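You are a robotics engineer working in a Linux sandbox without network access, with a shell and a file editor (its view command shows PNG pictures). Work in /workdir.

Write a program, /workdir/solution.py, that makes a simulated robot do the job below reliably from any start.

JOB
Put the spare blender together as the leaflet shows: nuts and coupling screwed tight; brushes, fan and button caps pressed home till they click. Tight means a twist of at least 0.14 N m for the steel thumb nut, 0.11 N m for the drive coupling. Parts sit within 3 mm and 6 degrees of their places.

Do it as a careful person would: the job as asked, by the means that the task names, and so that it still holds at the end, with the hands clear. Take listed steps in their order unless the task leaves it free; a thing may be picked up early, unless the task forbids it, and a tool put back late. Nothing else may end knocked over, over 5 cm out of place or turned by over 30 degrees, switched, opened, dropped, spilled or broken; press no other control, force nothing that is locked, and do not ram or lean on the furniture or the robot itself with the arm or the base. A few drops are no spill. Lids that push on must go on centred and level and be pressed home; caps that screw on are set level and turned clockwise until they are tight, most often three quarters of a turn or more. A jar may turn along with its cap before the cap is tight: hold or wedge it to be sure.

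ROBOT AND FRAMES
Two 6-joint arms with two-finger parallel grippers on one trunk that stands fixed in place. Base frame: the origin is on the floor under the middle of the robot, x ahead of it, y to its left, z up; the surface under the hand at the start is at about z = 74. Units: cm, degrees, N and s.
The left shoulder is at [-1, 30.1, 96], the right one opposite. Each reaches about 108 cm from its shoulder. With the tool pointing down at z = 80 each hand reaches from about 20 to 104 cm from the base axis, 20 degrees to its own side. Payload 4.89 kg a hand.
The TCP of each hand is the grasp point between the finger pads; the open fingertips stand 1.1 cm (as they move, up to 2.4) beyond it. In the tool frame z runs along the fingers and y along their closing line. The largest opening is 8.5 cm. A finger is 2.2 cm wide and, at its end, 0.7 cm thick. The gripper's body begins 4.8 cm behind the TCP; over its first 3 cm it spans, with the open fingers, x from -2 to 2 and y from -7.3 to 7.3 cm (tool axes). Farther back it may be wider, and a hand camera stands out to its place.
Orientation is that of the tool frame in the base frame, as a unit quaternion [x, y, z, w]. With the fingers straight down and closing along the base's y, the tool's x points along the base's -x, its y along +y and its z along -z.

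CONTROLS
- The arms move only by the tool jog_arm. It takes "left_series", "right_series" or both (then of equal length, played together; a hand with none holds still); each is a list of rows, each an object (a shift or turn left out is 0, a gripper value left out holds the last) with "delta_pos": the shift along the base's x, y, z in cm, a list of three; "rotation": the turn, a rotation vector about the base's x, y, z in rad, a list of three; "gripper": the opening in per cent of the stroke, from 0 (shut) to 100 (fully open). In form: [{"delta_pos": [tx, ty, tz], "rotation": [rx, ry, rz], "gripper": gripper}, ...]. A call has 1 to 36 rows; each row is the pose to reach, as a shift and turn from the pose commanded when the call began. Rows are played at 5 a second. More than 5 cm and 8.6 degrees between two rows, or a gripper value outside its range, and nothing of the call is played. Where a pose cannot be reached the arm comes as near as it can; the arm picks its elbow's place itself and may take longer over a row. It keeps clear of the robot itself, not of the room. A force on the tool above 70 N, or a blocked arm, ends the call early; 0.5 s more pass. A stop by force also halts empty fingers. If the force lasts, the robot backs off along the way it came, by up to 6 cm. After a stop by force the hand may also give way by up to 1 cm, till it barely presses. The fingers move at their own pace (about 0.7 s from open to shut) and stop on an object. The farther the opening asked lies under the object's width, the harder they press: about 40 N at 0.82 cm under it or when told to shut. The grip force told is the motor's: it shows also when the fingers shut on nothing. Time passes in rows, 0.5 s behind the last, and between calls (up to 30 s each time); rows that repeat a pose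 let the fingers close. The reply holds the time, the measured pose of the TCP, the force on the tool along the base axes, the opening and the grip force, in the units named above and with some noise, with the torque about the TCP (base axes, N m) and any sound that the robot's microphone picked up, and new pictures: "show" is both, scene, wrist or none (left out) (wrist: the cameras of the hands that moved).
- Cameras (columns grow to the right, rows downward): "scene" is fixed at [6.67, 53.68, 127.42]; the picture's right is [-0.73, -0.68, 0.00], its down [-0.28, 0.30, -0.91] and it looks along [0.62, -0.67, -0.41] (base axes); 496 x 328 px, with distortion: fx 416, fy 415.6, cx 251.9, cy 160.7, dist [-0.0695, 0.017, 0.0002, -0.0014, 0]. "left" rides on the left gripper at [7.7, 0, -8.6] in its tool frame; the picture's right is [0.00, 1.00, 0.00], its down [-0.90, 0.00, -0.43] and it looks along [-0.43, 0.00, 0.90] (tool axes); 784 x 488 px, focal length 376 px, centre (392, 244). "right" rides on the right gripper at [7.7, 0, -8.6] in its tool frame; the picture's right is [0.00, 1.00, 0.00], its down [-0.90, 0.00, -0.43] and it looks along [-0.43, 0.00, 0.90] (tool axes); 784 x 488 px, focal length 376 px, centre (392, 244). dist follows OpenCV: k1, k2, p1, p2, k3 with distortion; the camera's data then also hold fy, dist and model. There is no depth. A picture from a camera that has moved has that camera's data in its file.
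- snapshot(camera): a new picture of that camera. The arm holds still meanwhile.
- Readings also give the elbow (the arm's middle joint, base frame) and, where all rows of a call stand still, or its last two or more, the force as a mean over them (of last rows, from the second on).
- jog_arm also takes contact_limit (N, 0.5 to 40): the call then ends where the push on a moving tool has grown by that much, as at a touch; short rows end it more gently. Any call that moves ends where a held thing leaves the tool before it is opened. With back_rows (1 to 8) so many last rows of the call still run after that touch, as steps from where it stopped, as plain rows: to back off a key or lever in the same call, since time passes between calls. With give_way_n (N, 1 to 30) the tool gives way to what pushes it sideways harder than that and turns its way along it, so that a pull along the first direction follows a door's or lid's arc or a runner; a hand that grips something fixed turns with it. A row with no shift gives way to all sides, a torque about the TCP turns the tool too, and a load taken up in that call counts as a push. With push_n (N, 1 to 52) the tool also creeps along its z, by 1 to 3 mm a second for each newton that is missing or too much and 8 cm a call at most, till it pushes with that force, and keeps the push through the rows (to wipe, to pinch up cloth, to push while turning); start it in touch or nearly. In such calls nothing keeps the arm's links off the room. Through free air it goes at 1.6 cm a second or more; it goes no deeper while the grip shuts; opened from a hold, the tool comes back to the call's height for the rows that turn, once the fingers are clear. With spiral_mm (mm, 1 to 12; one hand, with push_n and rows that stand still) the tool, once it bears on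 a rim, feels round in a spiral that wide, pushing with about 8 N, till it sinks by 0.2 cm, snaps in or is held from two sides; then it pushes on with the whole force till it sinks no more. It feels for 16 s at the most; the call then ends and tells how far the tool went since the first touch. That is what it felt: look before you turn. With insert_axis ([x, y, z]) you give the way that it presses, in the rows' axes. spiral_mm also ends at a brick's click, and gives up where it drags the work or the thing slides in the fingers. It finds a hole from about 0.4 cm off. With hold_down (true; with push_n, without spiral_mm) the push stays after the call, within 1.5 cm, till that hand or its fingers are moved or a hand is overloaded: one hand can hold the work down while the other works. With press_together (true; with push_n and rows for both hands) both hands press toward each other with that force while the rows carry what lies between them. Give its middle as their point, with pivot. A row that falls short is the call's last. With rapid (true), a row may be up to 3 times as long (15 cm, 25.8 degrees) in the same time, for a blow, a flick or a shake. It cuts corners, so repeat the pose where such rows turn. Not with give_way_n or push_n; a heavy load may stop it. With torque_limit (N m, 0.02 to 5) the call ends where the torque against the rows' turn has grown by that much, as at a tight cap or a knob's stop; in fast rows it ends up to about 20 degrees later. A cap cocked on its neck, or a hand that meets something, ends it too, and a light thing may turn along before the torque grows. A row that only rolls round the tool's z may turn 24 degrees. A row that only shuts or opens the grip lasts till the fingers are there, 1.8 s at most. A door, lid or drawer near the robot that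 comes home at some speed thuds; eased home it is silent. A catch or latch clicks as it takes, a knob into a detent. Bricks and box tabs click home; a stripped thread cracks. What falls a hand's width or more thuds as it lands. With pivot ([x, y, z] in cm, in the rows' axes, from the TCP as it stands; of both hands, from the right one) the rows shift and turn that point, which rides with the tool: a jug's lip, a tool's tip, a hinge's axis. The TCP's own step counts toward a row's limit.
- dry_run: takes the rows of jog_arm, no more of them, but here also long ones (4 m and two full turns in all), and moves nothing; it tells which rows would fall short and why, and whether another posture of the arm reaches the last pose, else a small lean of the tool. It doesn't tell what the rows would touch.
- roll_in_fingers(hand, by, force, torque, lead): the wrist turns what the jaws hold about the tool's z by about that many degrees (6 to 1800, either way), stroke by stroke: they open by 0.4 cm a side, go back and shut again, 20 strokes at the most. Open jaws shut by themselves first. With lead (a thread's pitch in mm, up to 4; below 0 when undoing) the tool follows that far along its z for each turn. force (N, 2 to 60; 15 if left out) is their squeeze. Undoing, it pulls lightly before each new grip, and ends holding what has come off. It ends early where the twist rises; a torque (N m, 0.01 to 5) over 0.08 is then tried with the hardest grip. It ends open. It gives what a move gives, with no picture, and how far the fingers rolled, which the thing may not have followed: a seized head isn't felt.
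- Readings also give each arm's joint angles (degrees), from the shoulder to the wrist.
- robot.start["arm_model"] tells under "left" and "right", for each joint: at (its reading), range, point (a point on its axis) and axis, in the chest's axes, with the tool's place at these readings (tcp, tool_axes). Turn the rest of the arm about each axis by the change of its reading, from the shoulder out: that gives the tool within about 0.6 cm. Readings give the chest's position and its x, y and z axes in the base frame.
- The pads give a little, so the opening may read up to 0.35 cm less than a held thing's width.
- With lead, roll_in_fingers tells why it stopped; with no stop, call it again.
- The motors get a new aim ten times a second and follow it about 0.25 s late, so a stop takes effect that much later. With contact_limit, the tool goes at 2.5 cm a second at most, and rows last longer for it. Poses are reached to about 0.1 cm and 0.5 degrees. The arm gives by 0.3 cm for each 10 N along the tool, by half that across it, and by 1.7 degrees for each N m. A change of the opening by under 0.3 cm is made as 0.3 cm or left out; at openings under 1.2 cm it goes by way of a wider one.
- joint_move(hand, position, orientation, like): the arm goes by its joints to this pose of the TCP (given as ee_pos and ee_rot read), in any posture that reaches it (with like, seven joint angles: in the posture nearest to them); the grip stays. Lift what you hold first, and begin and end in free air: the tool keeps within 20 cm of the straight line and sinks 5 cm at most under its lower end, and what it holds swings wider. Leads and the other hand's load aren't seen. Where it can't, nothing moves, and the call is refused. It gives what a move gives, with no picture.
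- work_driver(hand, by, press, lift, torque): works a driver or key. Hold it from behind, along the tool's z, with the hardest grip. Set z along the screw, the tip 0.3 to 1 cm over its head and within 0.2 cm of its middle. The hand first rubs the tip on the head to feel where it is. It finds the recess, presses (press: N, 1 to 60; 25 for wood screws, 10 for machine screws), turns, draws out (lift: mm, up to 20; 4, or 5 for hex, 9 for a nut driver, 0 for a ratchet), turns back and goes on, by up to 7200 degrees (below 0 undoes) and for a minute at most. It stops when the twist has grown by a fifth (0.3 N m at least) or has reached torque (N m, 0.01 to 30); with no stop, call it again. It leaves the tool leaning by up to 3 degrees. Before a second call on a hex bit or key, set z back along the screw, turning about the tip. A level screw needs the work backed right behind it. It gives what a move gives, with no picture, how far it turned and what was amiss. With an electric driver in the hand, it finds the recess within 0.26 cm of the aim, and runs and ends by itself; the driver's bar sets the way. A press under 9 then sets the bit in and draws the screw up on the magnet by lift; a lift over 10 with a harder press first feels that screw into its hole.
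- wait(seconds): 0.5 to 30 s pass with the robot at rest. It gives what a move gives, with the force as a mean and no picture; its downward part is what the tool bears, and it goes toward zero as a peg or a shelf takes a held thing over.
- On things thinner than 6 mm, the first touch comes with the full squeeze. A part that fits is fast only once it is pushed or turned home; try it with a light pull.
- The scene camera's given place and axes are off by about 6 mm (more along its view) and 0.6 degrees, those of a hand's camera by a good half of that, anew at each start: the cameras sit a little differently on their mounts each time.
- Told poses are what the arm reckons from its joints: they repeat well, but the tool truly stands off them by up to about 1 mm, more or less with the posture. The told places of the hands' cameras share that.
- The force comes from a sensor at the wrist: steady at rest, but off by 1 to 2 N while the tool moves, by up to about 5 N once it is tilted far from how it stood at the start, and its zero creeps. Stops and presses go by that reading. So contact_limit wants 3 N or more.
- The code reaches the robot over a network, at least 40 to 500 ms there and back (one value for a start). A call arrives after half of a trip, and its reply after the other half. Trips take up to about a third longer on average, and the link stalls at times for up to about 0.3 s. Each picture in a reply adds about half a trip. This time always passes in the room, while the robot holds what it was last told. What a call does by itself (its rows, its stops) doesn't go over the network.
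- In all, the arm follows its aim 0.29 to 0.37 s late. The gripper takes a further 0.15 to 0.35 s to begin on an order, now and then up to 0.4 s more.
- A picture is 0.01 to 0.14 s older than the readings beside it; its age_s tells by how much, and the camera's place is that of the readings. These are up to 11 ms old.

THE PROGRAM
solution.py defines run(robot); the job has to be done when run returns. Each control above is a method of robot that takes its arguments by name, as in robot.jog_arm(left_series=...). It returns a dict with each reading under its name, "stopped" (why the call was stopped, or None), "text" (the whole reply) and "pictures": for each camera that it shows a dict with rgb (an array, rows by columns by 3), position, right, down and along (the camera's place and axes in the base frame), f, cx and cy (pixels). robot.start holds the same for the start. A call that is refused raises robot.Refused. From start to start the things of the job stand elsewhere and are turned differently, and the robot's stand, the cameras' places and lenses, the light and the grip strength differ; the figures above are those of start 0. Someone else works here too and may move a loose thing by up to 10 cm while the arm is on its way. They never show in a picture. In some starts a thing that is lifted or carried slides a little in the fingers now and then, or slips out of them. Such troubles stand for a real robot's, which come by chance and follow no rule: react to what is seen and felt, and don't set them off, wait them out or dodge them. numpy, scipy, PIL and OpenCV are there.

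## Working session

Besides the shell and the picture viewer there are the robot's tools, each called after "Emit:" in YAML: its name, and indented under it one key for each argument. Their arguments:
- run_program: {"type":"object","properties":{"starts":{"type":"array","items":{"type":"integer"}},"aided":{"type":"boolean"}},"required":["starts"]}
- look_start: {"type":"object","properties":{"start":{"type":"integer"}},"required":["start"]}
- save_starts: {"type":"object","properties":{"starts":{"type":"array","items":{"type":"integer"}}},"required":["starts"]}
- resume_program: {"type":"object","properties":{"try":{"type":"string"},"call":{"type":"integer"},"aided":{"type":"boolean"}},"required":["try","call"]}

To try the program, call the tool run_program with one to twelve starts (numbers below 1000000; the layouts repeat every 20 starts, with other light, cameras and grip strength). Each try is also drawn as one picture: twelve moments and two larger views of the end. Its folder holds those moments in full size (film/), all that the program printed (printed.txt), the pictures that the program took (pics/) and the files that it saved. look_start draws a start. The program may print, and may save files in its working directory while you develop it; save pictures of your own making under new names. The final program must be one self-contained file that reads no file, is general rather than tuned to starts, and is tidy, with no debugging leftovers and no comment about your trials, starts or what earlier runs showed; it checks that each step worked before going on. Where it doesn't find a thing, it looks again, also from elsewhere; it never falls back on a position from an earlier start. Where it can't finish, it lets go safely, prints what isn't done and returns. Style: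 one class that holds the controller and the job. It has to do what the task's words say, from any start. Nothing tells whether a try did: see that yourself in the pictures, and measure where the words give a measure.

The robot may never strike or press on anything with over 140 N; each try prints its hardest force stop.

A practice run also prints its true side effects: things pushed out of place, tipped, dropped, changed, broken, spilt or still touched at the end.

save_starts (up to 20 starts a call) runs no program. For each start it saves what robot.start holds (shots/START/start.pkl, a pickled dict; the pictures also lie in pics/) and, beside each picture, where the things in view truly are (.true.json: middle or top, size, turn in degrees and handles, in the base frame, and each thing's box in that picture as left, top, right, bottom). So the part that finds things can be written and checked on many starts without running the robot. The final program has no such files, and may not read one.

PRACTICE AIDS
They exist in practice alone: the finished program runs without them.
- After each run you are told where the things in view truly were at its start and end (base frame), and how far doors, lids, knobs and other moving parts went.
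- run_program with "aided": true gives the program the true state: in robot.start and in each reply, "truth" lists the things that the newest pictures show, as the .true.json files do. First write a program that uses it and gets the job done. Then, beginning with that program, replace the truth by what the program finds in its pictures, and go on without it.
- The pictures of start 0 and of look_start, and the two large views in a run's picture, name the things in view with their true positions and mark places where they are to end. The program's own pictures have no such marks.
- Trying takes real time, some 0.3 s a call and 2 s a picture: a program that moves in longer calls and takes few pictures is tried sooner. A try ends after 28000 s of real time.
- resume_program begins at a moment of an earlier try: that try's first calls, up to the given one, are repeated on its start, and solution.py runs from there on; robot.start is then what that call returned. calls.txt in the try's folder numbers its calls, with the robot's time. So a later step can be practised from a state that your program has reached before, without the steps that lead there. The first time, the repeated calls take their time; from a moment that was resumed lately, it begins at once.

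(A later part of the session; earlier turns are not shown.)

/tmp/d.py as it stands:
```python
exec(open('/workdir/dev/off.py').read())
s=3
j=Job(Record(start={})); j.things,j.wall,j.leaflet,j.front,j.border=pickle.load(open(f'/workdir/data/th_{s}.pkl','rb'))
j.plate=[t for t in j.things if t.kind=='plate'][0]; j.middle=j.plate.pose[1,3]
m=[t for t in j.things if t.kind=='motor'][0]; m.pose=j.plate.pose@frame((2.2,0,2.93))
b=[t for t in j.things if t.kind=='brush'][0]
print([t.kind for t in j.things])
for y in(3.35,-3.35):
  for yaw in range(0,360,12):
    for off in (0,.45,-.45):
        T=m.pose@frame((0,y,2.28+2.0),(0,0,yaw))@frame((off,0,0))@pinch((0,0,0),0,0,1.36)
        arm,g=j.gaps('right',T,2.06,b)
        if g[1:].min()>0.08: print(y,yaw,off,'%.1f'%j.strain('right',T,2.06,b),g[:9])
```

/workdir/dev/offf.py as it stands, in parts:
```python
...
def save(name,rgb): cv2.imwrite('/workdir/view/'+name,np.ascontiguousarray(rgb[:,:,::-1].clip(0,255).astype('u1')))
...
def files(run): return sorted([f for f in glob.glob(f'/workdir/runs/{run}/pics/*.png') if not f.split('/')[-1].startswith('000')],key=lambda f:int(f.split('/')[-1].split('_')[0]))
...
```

View /workdir/runs/042_start90/film.png

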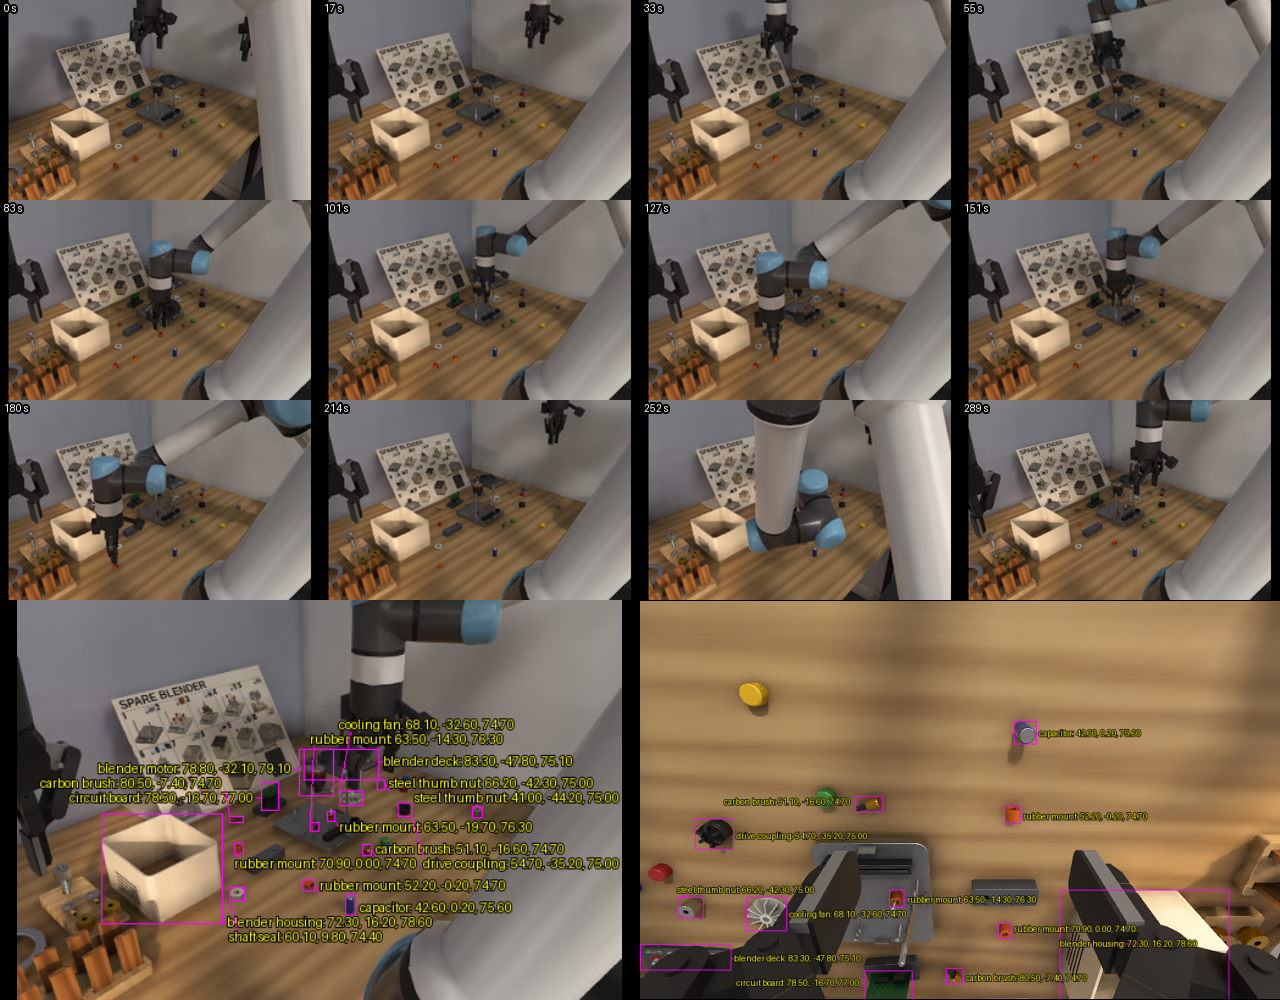

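View /workdir/runs/042_start93/film.png

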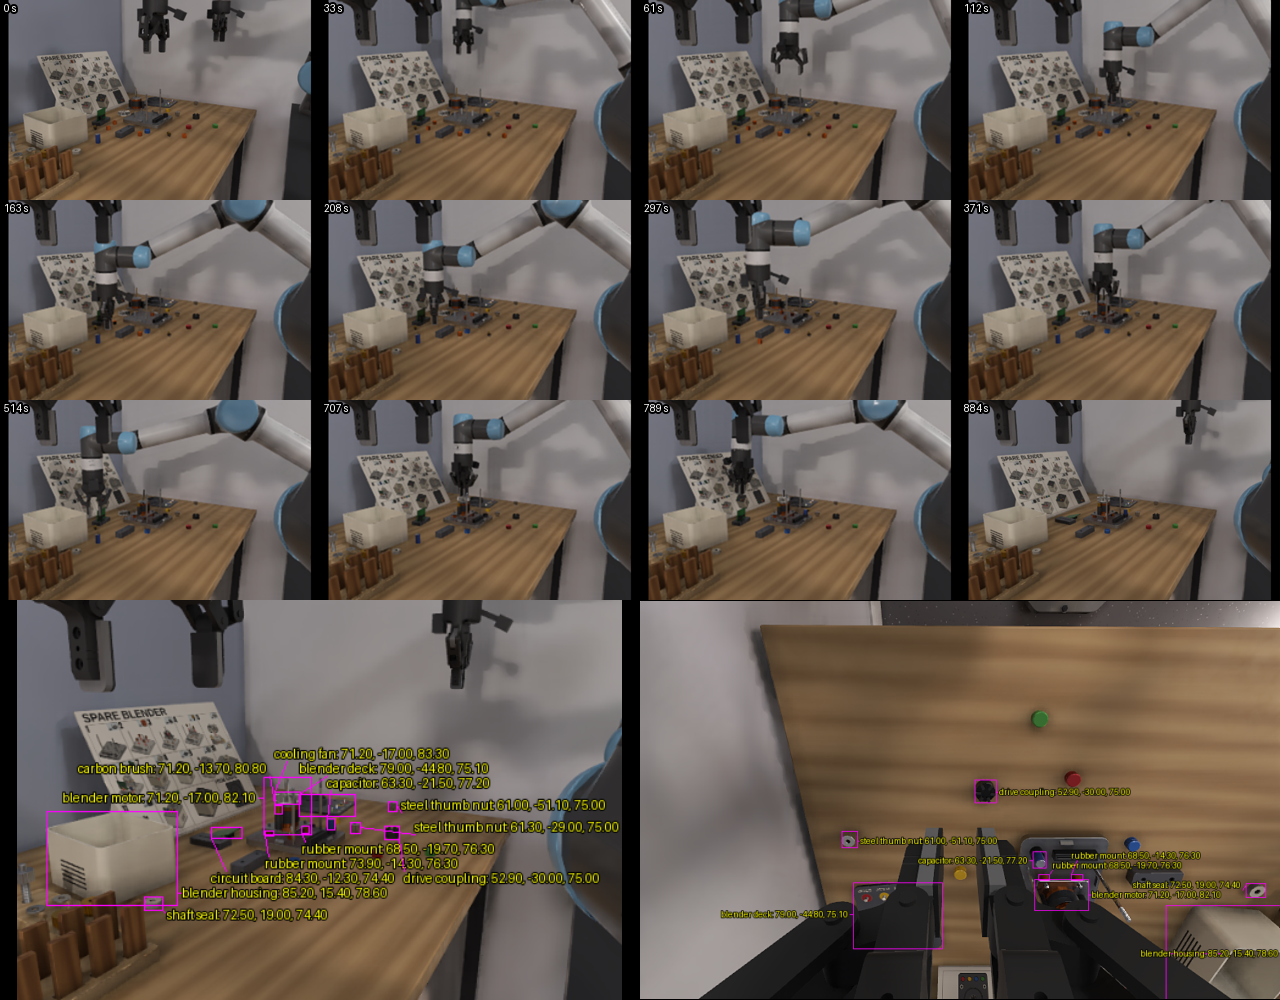

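```bash
cd /workdir; cat > /tmp/b2.py <<'E'
exec(open('/workdir/dev/offf.py').read())
fs=files('042_start93')
ims=[cv2.resize(cv2.imread(fs[i])[120:440,232:552,::-1],None,fx=1.3,fy=1.3,interpolation=cv2.INTER_CUBIC) for i in (97,98,99,101,103,105)]
save('f.png',np.vstack([np.hstack(ims[:3]),np.hstack(ims[3:])])*1.4)
E
python /tmp/b2.py
```

```text
(no output)
```

View /workdir/view/f.png

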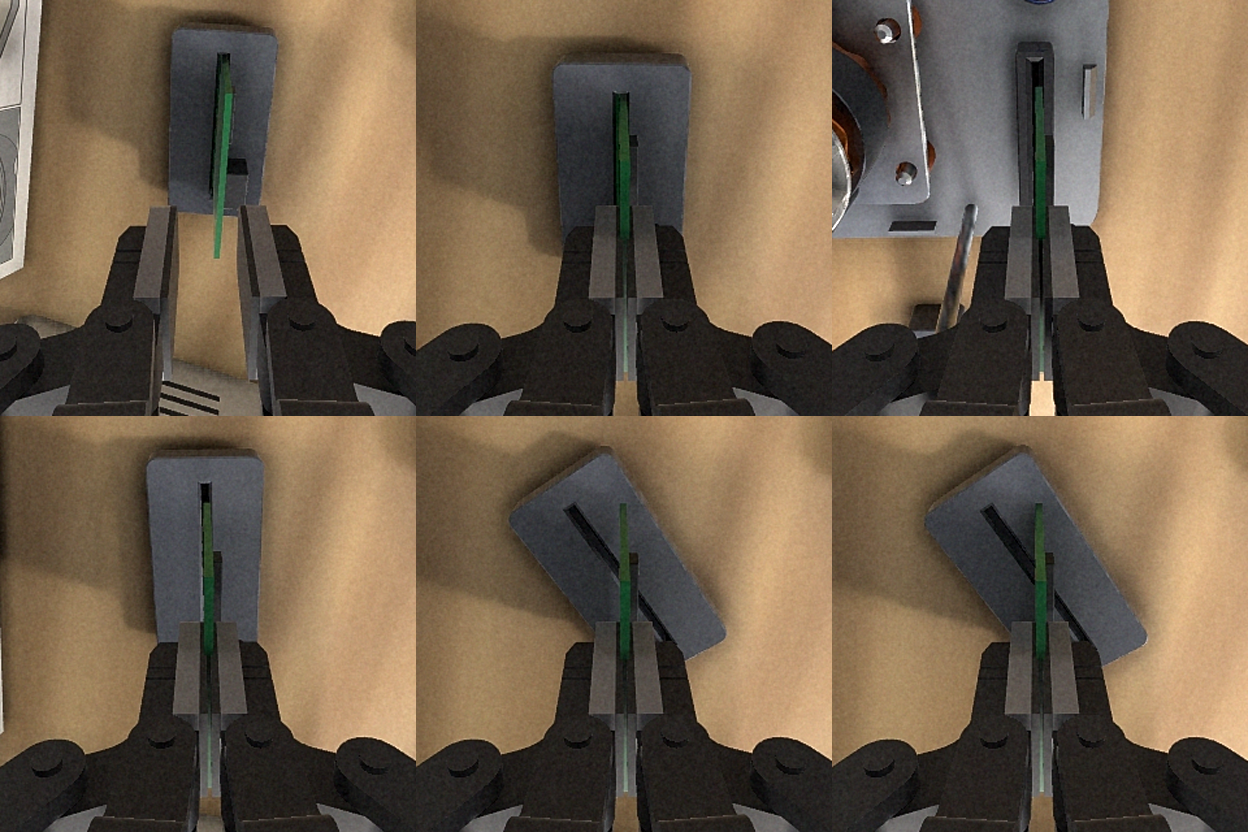

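```bash
cd /workdir && ls && wc -l final/solution.py && cmp final/solution.py solution.py && cat /tmp/ed.py && grep -n "def " final/solution.py
```

```text
data
dev
final
pics
runs
shots
solution.py
start0
view
1770 final/solution.py
F='/workdir/final/solution.py'
def sub(a,b):
    s=open(F).read(); assert s.count(a)==1,(s.count(a),a); open(F,'w').write(s.replace(a,b))
def between(a,b,new):
    s=open(F).read(); i=s.index(a); k=s.index(b,i+1); open(F,'w').write(s[:i]+new+s[k:])
40:def frame(position=(0, 0, 0), turn=(0, 0, 0)):
47:def spin(angle):
51:def pointing(position, yaw=0.0, lean=0.0):
55:def shifted(pose, shift):
61:def raised(pose, height):
65:def turned(pose, turn):
69:def levelled(pose, height):
73:def carry(pose, points):
77:def turn_of(matrix):
81:def slab(x, y, half_x, half_y, corner, low, high, paint=None, edges=ALL, hole=False):
85:def disc(x, y, radius, low, high, paint=None, edges=ALL):
89:def bore(x, y, radius, low, high, edges=TOP):
93:def distances(solids, points):
102:def distance(solids, points):
108:def bounds(solids):
114:def cast(solids, pose, origins, ends, margin=0.0):
132:def rim(half_x, half_y, corner, step):
146:def outline(solids, eye, step):
168:def patches(solids, pose, eye, count=16):
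227:def reach_of_tips(width):
231:def finger_solids(width):
246:def hand_solids(width):
252:def skin(kind):
260:def corners(solids):
267:def posture(hand, pose):
294:def hull(arm, tool):
299:def sample(image, pixels):
306:def edge_field(mixed):
313:def shade_of(mixed):
318:def likeness(shades, paints):
323:def stance(kind, tilt):
331:def pinch(point, yaw, lean, width):
338:def short_of(plan, gap):
345:def between(start, goal, step, detour=0):
347:    def split(pose):
358:def route(hand, start, goal, step=4.0):
368:def part(count=1, period=0, width=0.0, low=0.0, holds=((0, 0, None),), squeeze=1.0, tilts=(0,), offsets=(0,)):
395:def step(kind, host, at, entry, caught, short=0.0, tight=False, click=False, twist=0.0, guide=None):
427:def template(kind, tilt):
440:    def __init__(self, robot):
455:    def view_of(self, picture, hand, tool, width):
466:    def camera(self, view):
469:    def project(self, view, points):
473:    def unhidden(self, view, points, bodies):
479:    def contour(self, view, bodies, screens=(), spacing=4.0):
491:    def normals(self, view, points, ways):
496:    def edge_match(self, view, points, ways, field):
501:    def mark_match(self, views, kind, pose, screens):
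513:    def shades_at(self, view, points):
516:    def shadow(self, view, solids, pose):
523:    def paint_match(self, views, solids, pose, screens):
533:    def overlap(self, views, kind, pose, screens):
552:    def nearest_edges(view, pixels, normal, span):
566:    def fit(self, views, bodies, pose, doubt, screens=(), spans=(5, 3, 2, 1.5), axes=np.eye(3), calibrate=False):
603:    def sweep(self, view, bodies, pose, radius, yaws=(0,), screens=()):
618:    def chart(self, views, low, high, floor=TABLE):
647:    def evidence(chart, level, feature):
656:    def spot(self, chart, kind, tilt, count, allowed=True):
684:    def bodies(self, without=None):
687:    def add(self, kind, pose):
691:    def examine(self, views, kind, pose, radius, screens=(), depth=0.03):
708:    def examine_askew(self, views, kind, seen, screens):
720:    def best_views(self, views, kind, pose, screens, count=2):
727:    def other_stances(kind, pose):
741:    def recognise(self, views, kind, seen, screens, bias=1.0):
751:    def room_on(self, chart, without=None):
759:    def beside_others(self, chart, kind, host=None):
763:    def seek(self, views, chart, kind, tilts, count, allowed):
774:    def apart(self, kind, pose):
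780:    def gauge_wood(self, views):
787:    def table_on(chart):
794:    def find_bounds(self, chart, bare):
807:    def on_table(self, chart):
813:    def may_lie(self, chart, host):
821:    def find_plate(self, views, chart):
833:    def find_holder(self, views, board):
846:    def find_parts(self, views, chart):
862:    def call(self, name, **arguments):
872:    def tool(self, hand):
877:    def width(self, hand):
880:    def load_of(self, hand):
883:    def look(self, hand):
890:    def jog(self, hand, shifts, turns=None, opening=None, **options):
898:    def follow(self, hand, path, opening=None, **options):
908:    def glide(self, hand, goal, opening=None, step=4.0, **options):
911:    def nudge(self, hand, shift, step=1.0, **options):
916:    def settle(self, hand, goal):
924:    def grip(self, hand, opening):
927:    def gaps(self, hand, tool, width, skip=None, load=None):
959:    def strain(self, hand, tool, width, skip=None):
970:    def overpass(self, hand, stops, width):
974:        def room(pose):
992:    def travel(self, hand, goal, opening=None):
1004:    def berth(self, hand):
1007:    def park(self, hand):
1014:    def edge_grasps(pose, leans):
1027:    def grasps(self, kind, pose, leans):
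1060:    def makeshift_grasps(kind, pose):
1078:    def best_goal(self, hand, thing, hold, width, goals, cache=None):
1090:    def plan(self, thing, pose, goals, leans, hands):
1111:    def open_spots(self, thing):
1126:    def resting_places(self, thing, tilt):
1143:    def fits_in(self, thing, pose):
1148:    def room_at(self, spots, *without):
1153:    def rescue(self, thing):
1160:    def board_move(self, board, goals):
1173:    def next_move(self, thing, goals):
1208:    def scan(self, hand, stops):
1218:    def scan_table(self):
1229:    def align(self, views, doubt):
1238:        def assume(values):
1242:        def misfit(values):
1250:    def calibrate(self):
1265:    def survey(self):
1280:    def look_around(self, point):
1296:    def search_on(self, views, thing, host, wide):
1314:    def search(self, thing):
1335:    def search_assembly(self):
1351:    def side_view(self, hand, tool, width, point):
1364:    def sight(self, plan):
1396:    def take(self, plan):
1426:    def relieve(self, giver):
1435:    def hand_over(self, board, goals):
1450:    def lift(self, height):
1461:    def gripping(self):
1466:    def check_grip(self):
1470:    def measure_hold(self, view, doubt, starts=((0, 0, 0),)):
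1483:    def measure_slide(self, view):
1488:    def check_hold(self, view):
1502:    def assembly(self):
1505:    def locate(self, views, host):
1525:    def aim(self, plan, host, entry, guide=None):
1545:    def release(self):
1552:    def height(self, goal):
1557:    def sink(self, goal, beyond):
1566:    def lower(self, goal, entry, beyond):
1572:    def spiral(self):
1575:    def feel(self, step, goal):
1584:    def press(self, forces):
1592:    def tamp(self, step):
1599:    def screw(self, step):
1614:    def find(self, kind):
1617:    def stand_up(self, plan):
1631:    def set_down(self, plan):
1640:    def fetch(self, step):
1669:    def confirm(self, thing, seat, fast):
1689:    def enter(self, step, goal):
1697:    def insert(self, step, plan):
1714:    def recover(self):
1733:    def complete(self, step):
1742:    def withdraw(self):
1750:    def let_go(self):
1755:    def run(self):
1769:def run(robot):
```

```bash
cd /workdir && sed -n 1,440p final/solution.py
```

```text
"""Puts the spare blender together.

The hand cameras find the parts by laying the edges of simple solid models on their pictures. Each part is then
taken, carried over its seat, felt into it, pressed or screwed home and checked. Units: cm, degrees, N and s.
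"""
from functools import lru_cache
from itertools import product
from types import SimpleNamespace as Record

import cv2
import numpy as np
from numpy.linalg import inv as inverse, norm
from scipy.optimize import least_squares
from scipy.spatial import cKDTree
from scipy.spatial.transform import Rotation

TABLE = 74.0
PAIR = (-1, 1)
HANDS = ('right', 'left')
OTHER = dict(zip(HANDS, HANDS[::-1]))
MISHAPS = RuntimeError, ValueError, IndexError
TOP, FOOT, SIDES = 1, 2, 4
ALL = TOP | FOOT | SIDES
MIX = np.array([[0.4, 0.9, 0.3], [0.45, -0.9, 0.5], [0.15, 0, -0.8]], np.float32)
UNMIX = inverse(MIX)

# Log brightness, red over green and green over blue, all against the table's wood; then their tolerances.
PAINTS = {
    'wood': (0.0, 0.0, 0.0, 0.7, 0.07, 0.09), 'orange': (-0.25, 0.44, 0.36, 0.5, 0.16, 0.22),
    'white': (0.45, -0.17, -0.26, 0.3, 0.08, 0.12), 'cream': (0.3, -0.14, -0.19, 0.45, 0.07, 0.1),
    'steel': (-0.05, -0.18, -0.32, 0.4, 0.08, 0.12), 'grey': (-0.6, -0.21, -0.36, 0.4, 0.08, 0.12),
    'black': (-1.1, -0.17, -0.32, 0.45, 0.1, 0.15), 'brass': (-0.4, 0.05, 0.65, 0.55, 0.12, 0.3),
    'lacquer': (-0.9, -0.8, 0.08, 0.6, 0.35, 0.25), 'navy': (-0.6, -0.4, -0.95, 0.6, 0.25, 0.35),
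    'green': (-0.35, -0.72, 0.3, 0.5, 0.25, 0.22), 'blue': (-0.4, -0.8, -0.8, 0.5, 0.3, 0.25),
    'yellow': (-0.05, -0.02, 0.85, 0.5, 0.12, 0.3), 'red': (-0.45, 0.85, -0.38, 0.5, 0.3, 0.22),
    'nylon': (-0.15, -0.18, -0.28, 0.55, 0.06, 0.08),
}


def frame(position=(0, 0, 0), turn=(0, 0, 0)):
    pose = np.eye(4)
    pose[:3, :3] = Rotation.from_rotvec(np.radians(turn)).as_matrix()
    pose[:3, 3] = position
    return pose


def spin(angle):
    return frame(turn=(0, 0, angle))


def pointing(position, yaw=0.0, lean=0.0):
    return frame(position, (0, 0, yaw)) @ frame(turn=(0, 180 + lean, 0))


def shifted(pose, shift):
    pose = pose.copy()
    pose[:3, 3] += shift
    return pose


def raised(pose, height):
    return shifted(pose, (0, 0, height))


def turned(pose, turn):
    return frame(pose[:3, 3], turn) @ shifted(pose, -pose[:3, 3])


def levelled(pose, height):
    return frame((*pose[:2, 3], height), (0, 0, np.degrees(np.arctan2(pose[1, 0], pose[0, 0]))))


def carry(pose, points):
    return np.asarray(points) @ pose[:3, :3].T + pose[:3, 3]


def turn_of(matrix):
    return np.degrees(Rotation.from_matrix(matrix[:3, :3]).as_rotvec())


def slab(x, y, half_x, half_y, corner, low, high, paint=None, edges=ALL, hole=False):
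    return x, y, half_x, half_y, corner, low, high, edges, hole, list(PAINTS).index(paint) if paint else -1


def disc(x, y, radius, low, high, paint=None, edges=ALL):
    return slab(x, y, radius, radius, radius, low, high, paint, edges)


def bore(x, y, radius, low, high, edges=TOP):
    return slab(x, y, radius, radius, radius, low, high, None, edges, True)


def distances(solids, points):
    points = points[..., None, :]
    gap_x = np.abs(points[..., 0] - solids[:, 0]) - solids[:, 2] + solids[:, 4]
    gap_y = np.abs(points[..., 1] - solids[:, 1]) - solids[:, 3] + solids[:, 4]
    flat = np.hypot(gap_x.clip(0), gap_y.clip(0)) + np.maximum(gap_x, gap_y).clip(None, 0) - solids[:, 4]
    tall = np.maximum(solids[:, 5] - points[..., 2], points[..., 2] - solids[:, 6]) - 0.1 * solids[:, 8]
    return np.hypot(flat.clip(0), tall.clip(0)) + np.maximum(flat, tall).clip(None, 0)


def distance(solids, points):
    each, holes = distances(solids, points), solids[:, 8] > 0
    nearest = each[..., ~holes].min(-1)
    return np.maximum(nearest, -each[..., holes].min(-1)) if holes.any() else nearest


def bounds(solids):
    middle = np.array([0, 0, (solids[:, 5].min() + solids[:, 6].max()) / 2])
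    across = (norm(np.abs(solids[:, :2]) + solids[:, 2:4] - solids[:, 4:5], axis=1) + solids[:, 4]).max()
    return middle, across, np.hypot(across, np.ptp(solids[:, 5:7]) / 2)


def cast(solids, pose, origins, ends, margin=0.0):
    """The way that each ray goes till it enters the solids; infinite where it misses them."""
    origins, ends = np.broadcast_arrays(carry(inverse(pose), origins), carry(inverse(pose), ends))
    lengths = norm(ends - origins, axis=1)
    ways = (ends - origins) / lengths[:, None]
    middle, _, size = bounds(solids)
    along = ((middle - origins) * ways).sum(1)
    live = np.flatnonzero((((middle - origins) ** 2).sum(1) - along ** 2 < size ** 2) & (along > -size))
    gone, limit = np.maximum(along - size, 0.07), np.minimum(along + size, lengths - margin)
    hits = np.full(len(origins), np.inf)
    while len(live):
        gap = distance(solids, origins[live] + ways[live] * gone[live, None])
        hits[live[gap < -0.02]] = gone[live[gap < -0.02]]
        gone[live] += np.maximum(gap, 0.05 + 0.02 * np.minimum(gone[live], 3))
        live = live[(gap >= -0.02) & (gone[live] < limit[live])]
    return hits


def rim(half_x, half_y, corner, step):
    pieces = []
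    for quarter in range(4):
        a, b = (half_y, half_x) if quarter % 2 else (half_x, half_y)
        count = int(round(2 * (b - corner) / step))
        along = ((np.arange(count) + 0.5) / max(count, 1) * 2 - 1) * (b - corner)
        line = np.array([a + 1j * along, np.full(count, 1j)])
        count = max(int(round(np.pi / 2 * corner / step)), 3 * (corner == a))
        arc = np.exp(0.5j * np.pi * (np.arange(count) + 0.5) / max(count, 1))
        bend = np.array([complex(a - corner, b - corner) + corner * arc, 1j * arc])
        pieces.append(np.hstack([line, bend]) * 1j ** quarter)
    return np.hstack(pieces)


def outline(solids, eye, step):
    """Points on the edges that may show from the eye, and the edges' directions."""
    rows = [np.zeros((0, 6))]
    for x, y, half_x, half_y, corner, low, high, edges, _, _ in solids[solids[:, 7] > 0]:
        at, way = rim(half_x, half_y, corner, step)
        for flag, z in ((TOP, high), (FOOT, low)):
            if int(edges) & flag:
                rows.append(np.c_[x + at.real, y + at.imag, np.full(len(at), z), way.real, way.imag, 0 * at.real])
        toward = complex(eye[0] - x, eye[1] - y)
        if int(edges) & SIDES and corner == half_x == half_y and abs(toward) > corner:
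            sides = [corner * np.exp(1j * (np.angle(toward) + j * np.arccos(corner / abs(toward)))) for j in PAIR]
        elif int(edges) & SIDES and corner == 0:
            sides = [complex(i * half_x, j * half_y) for i, j in product(PAIR, PAIR)]
        else:
            sides = []
        for side in sides:
            heights = np.arange(low + step / 2, high, step)
            rows.append(np.outer(heights, (0, 0, 1, 0, 0, 0)) + (x + side.real, y + side.imag, 0, 0, 0, 1))
    rows = np.vstack(rows)
    return rows[:, :3], rows[:, 3:]


def patches(solids, pose, eye, count=16):
    """Points of the painted surfaces that face the eye, and the numbers of their paints."""
    middle, _, size = bounds(solids)
    middle = carry(pose, middle)
    across = np.linalg.svd((middle - eye)[None])[2][1:]
    line = np.linspace(-size, size, count)
    ends = 2 * (middle + np.array(list(product(line, line))) @ across) - eye
    hits = cast(solids, pose, eye[None], ends)
    ways = (ends - eye)[np.isfinite(hits)]
    points = eye + ways * (hits[np.isfinite(hits)] / norm(ways, axis=1))[:, None]
    filled = solids[solids[:, 8] == 0]
    paints = filled[distances(filled, carry(inverse(pose), points)).argmin(1), 9].astype(int)
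    return points[paints >= 0], paints[paints >= 0]


STUDS = [(2.2 + 2.7 * i, 2.7 * j) for i in PAIR for j in PAIR]
RODS = [(-2.6, 5.5 * j) for j in PAIR]
BUTTONS = {'green': (-5.8, 4.8), 'blue': (-5.8, 1.6), 'yellow': (-5.8, -1.6), 'red': (-5.8, -4.8)}
SHAPES = {name: np.array(solids, float) for name, solids in {
    'plate': [slab(0, 0, 8.3, 7, 1.45, 0, 1.53, 'grey', TOP), disc(-5.7, -4.5, 1.07, 1.53, 2.75, 'black'),
              bore(-5.7, -4.5, 0.85, 1.63, 2.75, 0), slab(-5.5, 1.6, 0.67, 3.47, 0.1, 1.53, 2.96, 'black')]
             + [disc(x, y, 0.25, 1.53, 4.15, None, 0) for x, y in STUDS]
             + [disc(x, y, 0.26, 1.53, 11.1, None, SIDES) for x, y in RODS]
             + [disc(x, y, 0.3, 11.1, 12.88, None, SIDES) for x, y in RODS]
             + [disc(x, y, 0.19, 12.8, 13.0, None, TOP) for x, y in RODS],
    'block': [slab(0, 0, 1.4, 4.18, 0.3, 0, 1.93, 'grey', TOP)] + [bore(0, 2.4 * j, 0.33, 0.2, 1.93) for j in PAIR],
    'holder': [slab(0, 0, 2.0, 3.98, 0.4, 0, 1.3, 'grey', TOP), slab(0, 0, 0.145, 3.07, 0, 0.2, 1.3, None, TOP, True)],
    'mount': [disc(0, 0, 0.79, 0, 1.38, 'orange'), bore(0, 0, 0.32, 0, 1.38, TOP | FOOT)],
    'motor': [slab(0, 0, 3.48, 4.19, 0.55, 0, 0.4, 'grey', TOP), disc(0, 0, 2.2, 0.4, 5.1, 'steel', TOP),
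              disc(0, 0, 2.56, 1.4, 4.1), disc(0, 0, 1.89, 5.1, 5.5, 'steel', TOP),
              disc(0, 0, 0.39, 5.5, 10.25, None, TOP | SIDES)]
             + [bore(2.7 * i, 2.7 * j, 0.36, 0, 0.4) for i in PAIR for j in PAIR]
             + [disc(0, 3.35 * j, 0.75, 0.4, 3.78, 'black') for j in PAIR]
             + [bore(0, 3.35 * j, 0.33, 2, 3.78) for j in PAIR],
    'brush': [disc(0, 0, 0.31, 0.1, 1.5, 'black', FOOT | SIDES), disc(0, 0, 0.68, 1.5, 2.88, 'brass')],
    'fan': [disc(0, 0, 2.7, 0, 0.15, 'nylon', TOP), disc(0, 0, 2.4, 0.15, 1.2, 'nylon', 0),
            disc(0, 0, 0.8, 0, 1.35, 'nylon', TOP), bore(0, 0, 0.41, 0, 1.35)],
    'capacitor': [disc(0, 0, 0.79, 0, 3.0, 'navy', FOOT | SIDES), disc(0, 0, 0.77, 3.0, 3.17, 'steel', TOP)],
    'board': [slab(0, 0, 0.1, 3, 0, 0, 5.5, 'lacquer'), slab(-0.6, 1.58, 0.5, 0.8, 0, 2.0, 3.2, 'black'),
              slab(-0.2, -1.22, 0.1, 0.87, 0, 2.2, 2.9, 'black', 0)],
    'housing': [slab(0, 0, 8.3, 7, 1.45, 0, 9.2, 'cream'), slab(0, 0, 7.92, 6.62, 1.07, 0, 9.2, None, TOP | FOOT, True)],
    'deck': [slab(0, 0, 8.3, 7, 1.45, 0, 0.55, 'grey', TOP), disc(2.2, 0, 4.4, 0.55, 2.15, 'grey', TOP),
             bore(2.2, 0, 4.0, 0.65, 2.15), bore(2.2, 0, 0.55, 0, 0.55)]
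            + [bore(x, y, 0.34, 0, 0.55) for x, y in RODS]
            + [disc(x, y, 0.87, 0.45, 0.6, None, TOP) for x, y in BUTTONS.values()]
            + [disc(x, y, 0.28, 0.55, 1.3, None, 0) for x, y in BUTTONS.values()],
    'nut': [disc(0, 0, 0.57, 0, 0.6, 'steel', FOOT | SIDES), disc(0, 0, 1.03, 0.6, 1.98, 'steel'),
            bore(0, 0, 0.3, 0, 1.98, TOP | FOOT)],
    'seal': [disc(0, 0, 1.3, 0, 0.88, 'white'), bore(0, 0, 0.42, 0, 0.88, TOP | FOOT)],
    'coupling': [disc(0, 0, 1.49, 0, 1.37, 'black'), disc(0, 0, 0.05, 1.37, 2.0, None, 0), bore(0, 0, 0.42, 0, 0.9, FOOT)],
    **{colour: [disc(0, 0, 1.02, 0, 1.15, colour), disc(0, 0, 0.86, 1.15, 1.3, colour, TOP), bore(0, 0, 0.33, 0, 0.7, FOOT)]
       for colour in BUTTONS},
    'vents': [slab(0, 0, 8.3, 7, 1.45, 0, 9.2)]
             + [slab(0, 7 * j, 3, 0.02, 0, z, z, None, TOP, True) for j in PAIR for z in np.linspace(2, 3.8, 7)],
    'shaft': [disc(0, 0, 0.25, -0.1, 0, None, TOP), disc(0, 0, 0.41, -1.0, -0.3, None, TOP)],
    'rod': [disc(0, 0, 0.18, -0.1, 0, None, TOP), disc(0, 0, 0.33, -1.3, -0.15, None, TOP | SIDES)],
}.items()}


def reach_of_tips(width):
    return 2.43 - 0.0235 * (width - 1) ** 2


def finger_solids(width):
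    tip, swing = reach_of_tips(width), np.arccos((width / 2 - 0.57) / 5.75) - 1.0
    knuckle = np.array([3.06 + 3.17 * np.cos(swing), 3.17 * np.sin(swing) - 8.35])
    link = np.linspace((width / 2 + 2.55, tip - 5.1), knuckle, 4)
    solids = []
    for j in PAIR:
        solids += [slab(0, j * (width / 2 + 0.37), 1.12, 0.37, 0, tip - 3.9, tip + 0.03),
                   slab(0, j * (width / 2 + 1.0), 0.85, 0.35, 0, tip - 3.9, tip - 0.6),
                   slab(0, j * (width / 2 + 1.7), 1.6, 1.65, 0, tip - 6.0, tip - 3.8),
                   slab(0, j * (width / 4 + 1.2), 2.0, 0.9 + width / 4 * 0.5, 0, -8.0, tip - 4.0)]
        for (near, low), (far, high) in zip(link, link[1:]):
            solids.append(slab(0, j * (max(near, far) - 0.6), 1.6, 1.4, 0, high - 0.8, low))
    return np.array(solids, float)


def hand_solids(width):
    return np.vstack([finger_solids(width), slab(0, 0, 2, 4.5, 0, -8, -4.8), slab(0, 0, 3.1, 4.3, 1, -10, -7.8),
                      disc(0, 0, 4, -20, -10), slab(-4.3, 0, 1.3, 1.8, 0, -12, -8.2), slab(6.6, 0, 3.5, 1.6, 0, -12, -8.1)])


@lru_cache(None)
def skin(kind):
    points = []
    for x, y, half_x, half_y, corner, low, high, *_ in SHAPES[kind]:
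        at = rim(half_x, half_y, corner, 0.3 + 0.025 * half_x)[0] + complex(x, y)
        points += [np.c_[at.real, at.imag, np.full(len(at), z)] for z in np.linspace(high, low, int(high - low) + 2)]
    return np.vstack(points)


def corners(solids):
    signs = np.array(list(product(PAIR, PAIR, PAIR)))
    middles = np.c_[solids[:, :2], solids[:, 5:7].mean(1)]
    halves = np.c_[solids[:, 2:4], np.ptp(solids[:, 5:7], axis=1) / 2]
    return middles[:, None] + halves[:, None] * signs


def posture(hand, pose):
    """The arm's posture for a pose of its tool, with balls that cover its links; None if out of reach."""
    mirror = np.array([1, 1 if hand == 'right' else -1, 1.0])
    base, up = np.array([6, -42, 96.0]), np.array([0, 0, 1.0])
    tool_x, tool_z = pose[:3, 0] * mirror, pose[:3, 2] * mirror
    wrist = pose[:3, 3] * mirror - base - 24.2 * tool_z
    if norm(wrist[:2]) < 25:
        return None
    swing = np.arctan2(wrist[1], wrist[0]) - np.arcsin(13.4 / norm(wrist[:2]))
    out, side = np.array([np.cos(swing), np.sin(swing), 0]), np.array([-np.sin(swing), np.cos(swing), 0])
    pitch = np.arctan2(-tool_z @ out, -tool_z[2])
    link = out * np.cos(pitch) - up * np.sin(pitch)
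    end = wrist - 10 * link - 12.7 * side
    bend = ((end @ out) ** 2 + end[2] ** 2 - 42.5 ** 2 - 39.2 ** 2) / (2 * 42.5 * 39.2)
    if abs(bend) >= 1:
        return None
    bend = np.arccos(bend)
    lift = np.arctan2(end @ out, end[2]) - np.arctan2(39.2 * np.sin(bend), 42.5 + 39.2 * np.cos(bend))
    roll = np.arctan2(-tool_x @ np.cross(tool_z, link), -tool_x @ link)
    elbow = 42.5 * (out * np.sin(lift) + up * np.cos(lift)) + 0.7 * side
    balls = [(elbow + side, 6.0), ((elbow + 2 * end) / 3, 6.0), ((elbow + 6 * end) / 7, 6.0), (end, 6.1),
             (end + 6 * side, 4.3), (wrist - 11.8 * link, 4.3), (wrist - 5 * link, 4.3),
             (wrist - 1.8 * tool_z, 4.3), (wrist + 5 * tool_z, 4.0)]
    return Record(bend=np.degrees(bend), roll=np.degrees(roll), skew=np.degrees(np.arcsin(tool_z @ side)),
                  balls=np.array([[*((centre + base) * mirror), radius] for centre, radius in balls]))


def hull(arm, tool):
    """Balls that cover an arm with its hand."""
    return np.vstack([arm.balls, np.c_[carry(tool, [(0, 0, -2), (0, 0, -10), (7, 0, -10)]), (5, 5, 4)]])


def sample(image, pixels):
    flat = pixels.reshape(-1, 2).astype(np.float32)
    flat = np.vstack([flat, np.zeros((-len(flat) % 1024 or 1024, 2), np.float32)]).reshape(-1, 1024, 2)
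    values = cv2.remap(image, flat, None, cv2.INTER_LINEAR)
    return values.reshape(-1, *image.shape[2:])[:pixels.size // 2].reshape(*pixels.shape[:-1], *image.shape[2:])


def edge_field(mixed):
    """Per pixel the doubled angle of the gradient, as a vector that nears length 1 on a clear edge."""
    dx, dy = (cv2.Sobel(mixed, cv2.CV_32F, *order) / 8 for order in ((1, 0), (0, 1)))
    xx, xy, yy = (cv2.transform(a * b, np.ones((1, 3), np.float32)) for a, b in ((dx, dx), (dx, dy), (dy, dy)))
    return np.dstack([xx - yy, 2 * xy]) / (xx + yy + (0.03 * (mixed[..., 0] + 25)) ** 2)[..., None]


def shade_of(mixed):
    """Log brightness, red over green and green over blue."""
    return np.log((mixed @ UNMIX).clip(0) + 8) @ np.array([[1 / 3, 1, 0], [1 / 3, -1, 1], [1 / 3, 0, -1]], np.float32)


def likeness(shades, paints):
    table = np.array(list(PAINTS.values()), np.float32)[paints]
    return np.exp(-0.5 * (((shades - table[..., :3]) / table[..., 3:]) ** 2).sum(-1))


def stance(kind, tilt):
    """The pose of a thing that rests at the origin, tipped over by a multiple of 90 degrees."""
    if kind == 'board' and not tilt:
        return frame((0, 0, 0.2), (0, -3.5, 0))
    pose = frame(turn=(tilt, 0, 0) if (kind, tilt) == ('housing', 90) else (0, tilt, 0)) @ frame(-bounds(SHAPES[kind])[0])
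    return raised(pose, -carry(pose, corners(SHAPES[kind]))[..., 2].min())


def pinch(point, yaw, lean, width):
    """The tool pose that brings the lowest corners of pads, this far apart, down to the point."""
    aside = np.clip(lean / 45, -1, 1) * 1.1
    pose = pointing(point, yaw, lean) @ frame((aside, 0, -reach_of_tips(width)))
    return raised(pose, (1.1 - abs(aside)) * np.sin(np.radians(abs(lean))))


def short_of(plan, gap):
    """The tool's pose a little before a planned grasp: over it, or off the open end of a bulky thing."""
    pose = plan.thing.pose
    back = -np.sign(plan.hold[2, 2]) * pose[:3, 2] if plan.thing.kind in BULKY else np.array([0, 0, 1])
    return shifted(pose @ inverse(plan.hold), gap * back)


def between(start, goal, step, detour=0):
    """Tool poses on the way from one to the other, with lean and yaw changing evenly."""
    def split(pose):
        axis = np.cross((0, 0, -1), pose[:3, 2])
        lean = axis / (norm(axis) + 1e-9) * np.degrees(np.arctan2(norm(axis), -pose[2, 2]))
        level = frame(turn=-lean) @ pose
        return np.r_[pose[:3, 3], lean, np.degrees(np.arctan2(-level[1, 0], -level[0, 0]))]
    a, b = split(start), split(goal)
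    b[6] = a[6] + (b[6] - a[6] + 180) % 360 - 180 + 360 * detour
    count = int(max(norm(b[:3] - a[:3]) / step, (norm(b[3:6] - a[3:6]) + abs(b[6] - a[6])) / 8)) + 1
    return [frame(c[:3], c[3:6]) @ pointing((0, 0, 0), c[6]) for c in np.linspace(a, b, count + 1)[1:]]


def route(hand, start, goal, step=4.0):
    """The way between two tool poses on which the wrist stays within half a turn of its middle."""
    for detour in (0, 1, -1):
        path = between(start, goal, step, detour)
        rolls = [arm.roll for arm in (posture(hand, pose) for pose in [start] + path) if arm]
        if np.abs(np.diff(rolls)).max(initial=0) < 90:
            return path
    return between(start, goal, step)


def part(count=1, period=0, width=0.0, low=0.0, holds=((0, 0, None),), squeeze=1.0, tilts=(0,), offsets=(0,)):
    """Number, the turn after which it looks the same (0: any), and where and how hard the fingers take it."""
    return Record(count=count, period=period, width=width, low=low, holds=holds, squeeze=squeeze, tilts=tilts,
                  offsets=offsets)


KINDS = {
    'deck': part(1, 360, 0.55, 0.8, [(2.2 + 4.15 * np.cos(np.radians(a)), 4.15 * np.sin(np.radians(a)), a + 90)
                                     for a in range(105, 256, 15)]),
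    'plate': part(1, 360),
    'housing': part(1, 180, 0.38, 6.7, [(8.11 * j, y, 90) for j in PAIR for y in (-3, 0, 3)]
                    + [(x, 6.81 * j, 0) for j in PAIR for x in (-4, -2, 0, 2, 4)], tilts=(0, 90, 270)),
    'motor': part(1, 180, 5.1, 3.9, [(0, 0, yaw) for yaw in range(30, 151, 15)]),
    'block': part(1, 180),
    'board': part(1, 360, 0.2, 3.6, [(0, 0, 90)], tilts=(0, 90, 270)),
    'holder': part(1, 180),
    'fan': part(width=5.4, low=0.15),
    'coupling': part(width=2.98, low=0.25, tilts=(0, 90, 180)),
    'seal': part(width=2.6, low=0.15, squeeze=0.8),
    **{colour: part(width=2.04, low=0.25, tilts=(0, 90, 180)) for colour in BUTTONS},
    'mount': part(4, width=1.58, low=0.4, squeeze=0.5, tilts=(0, 90)),
    'nut': part(2, width=2.08, low=0.6, tilts=(0, 90, 180)),
    'capacitor': part(width=1.58, low=1.7, squeeze=0.6, tilts=(0, 90, 180)),
    'brush': part(2, width=1.36, low=2.0, tilts=(0, 90, 180), offsets=(0, -0.45, 0.45)),
}


def step(kind, host, at, entry, caught, short=0.0, tight=False, click=False, twist=0.0, guide=None):
    """A part's seat on its host; how far above that it first touches, how far above it its guide has surely caught it,
    and how far above it the fingers let go; how it is made fast, and what it goes onto."""
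    return Record(kind=kind, host=host, seat=frame(at), entry=entry - short, caught=caught - short, short=short,
                  tight=tight or click, click=click, twist=twist, guide=guide)


STEPS = [
    *(step('mount', 'plate', (x, y, 1.53), 2.62, 2.0, short=0.8) for x, y in STUDS),
    step('motor', 'plate', (2.2, 0, 2.98), 1.2, 0.5),
    *(step('brush', 'motor', (0, 3.35 * j, 2.26), 1.4, 0.95, click=True) for j in PAIR),
    step('fan', 'motor', (0, 0, 5.5), 4.85, 1.0, click=True, guide='shaft'),
    step('capacitor', 'plate', (-5.7, -4.5, 1.6), 1.15, 0.45),
    step('board', 'plate', (-5.5, 1.6, 1.7), 1.25, 0.6),
    step('housing', 'plate', (0, 0, 1.6), 11.6, 0.45),
    step('deck', 'plate', (0, 0, 10.78), 2.6, 0.45),
    *(step('nut', 'deck', (x, y, 0.65), 1.42, 1.05, twist=0.14, guide='rod') for x, y in RODS),
    step('seal', 'deck', (2.2, 0, 0.54), 2.04, 1.76, tight=True, guide='shaft'),
    step('coupling', 'seal', (0, 0, 0.9), 1.14, 0.85, twist=0.11),
    *(step(colour, 'deck', (x, y, 0.73), 0.7, 0.32, click=True) for colour, (x, y) in BUTTONS.items()),
]
BULKY = ('motor', 'housing', 'deck')
STANDS = {'brush': 'block', 'board': 'holder'}
HANDOVER = frame((62, 0, 101), (0, 0, -45)) @ frame(turn=(12, 0, 0))
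MOUNT_DOUBT = [0.4] * 6
LEANS = (0, -15, 15, -30, 30, -45, 45)
AREA = (18, -75), (112, 40)
CELL = 0.25
LEVELS = np.array([0.2, 0.7, 1.3, 2.0, 3.2, 5.3, 9.2, 15.5])


@lru_cache(None)
def template(kind, tilt):
    """Edge points with their directions, and surface points with their paints, as seen from above."""
    solids, pose = SHAPES[kind], stance(kind, tilt)
    eye, size = np.array([0.01, 0.0, 500.0]), bounds(solids)[1]
    points, ways = outline(solids, carry(inverse(pose), eye), 0.2 + 0.07 * size)
    points, ways = carry(pose, points), ways @ pose[:3, :3].T
    keep = (np.abs(ways[:, 2]) < 0.7) & np.isinf(cast(solids, pose, points, eye[None]))
    spots, paints = patches(solids, pose, eye, 40)
    some = np.random.default_rng(0).permutation(len(spots))[:40]
    return points[keep], np.arctan2(ways[keep, 1], ways[keep, 0]), spots[some], paints[some]


class Job:
    def __init__(self, robot):
```

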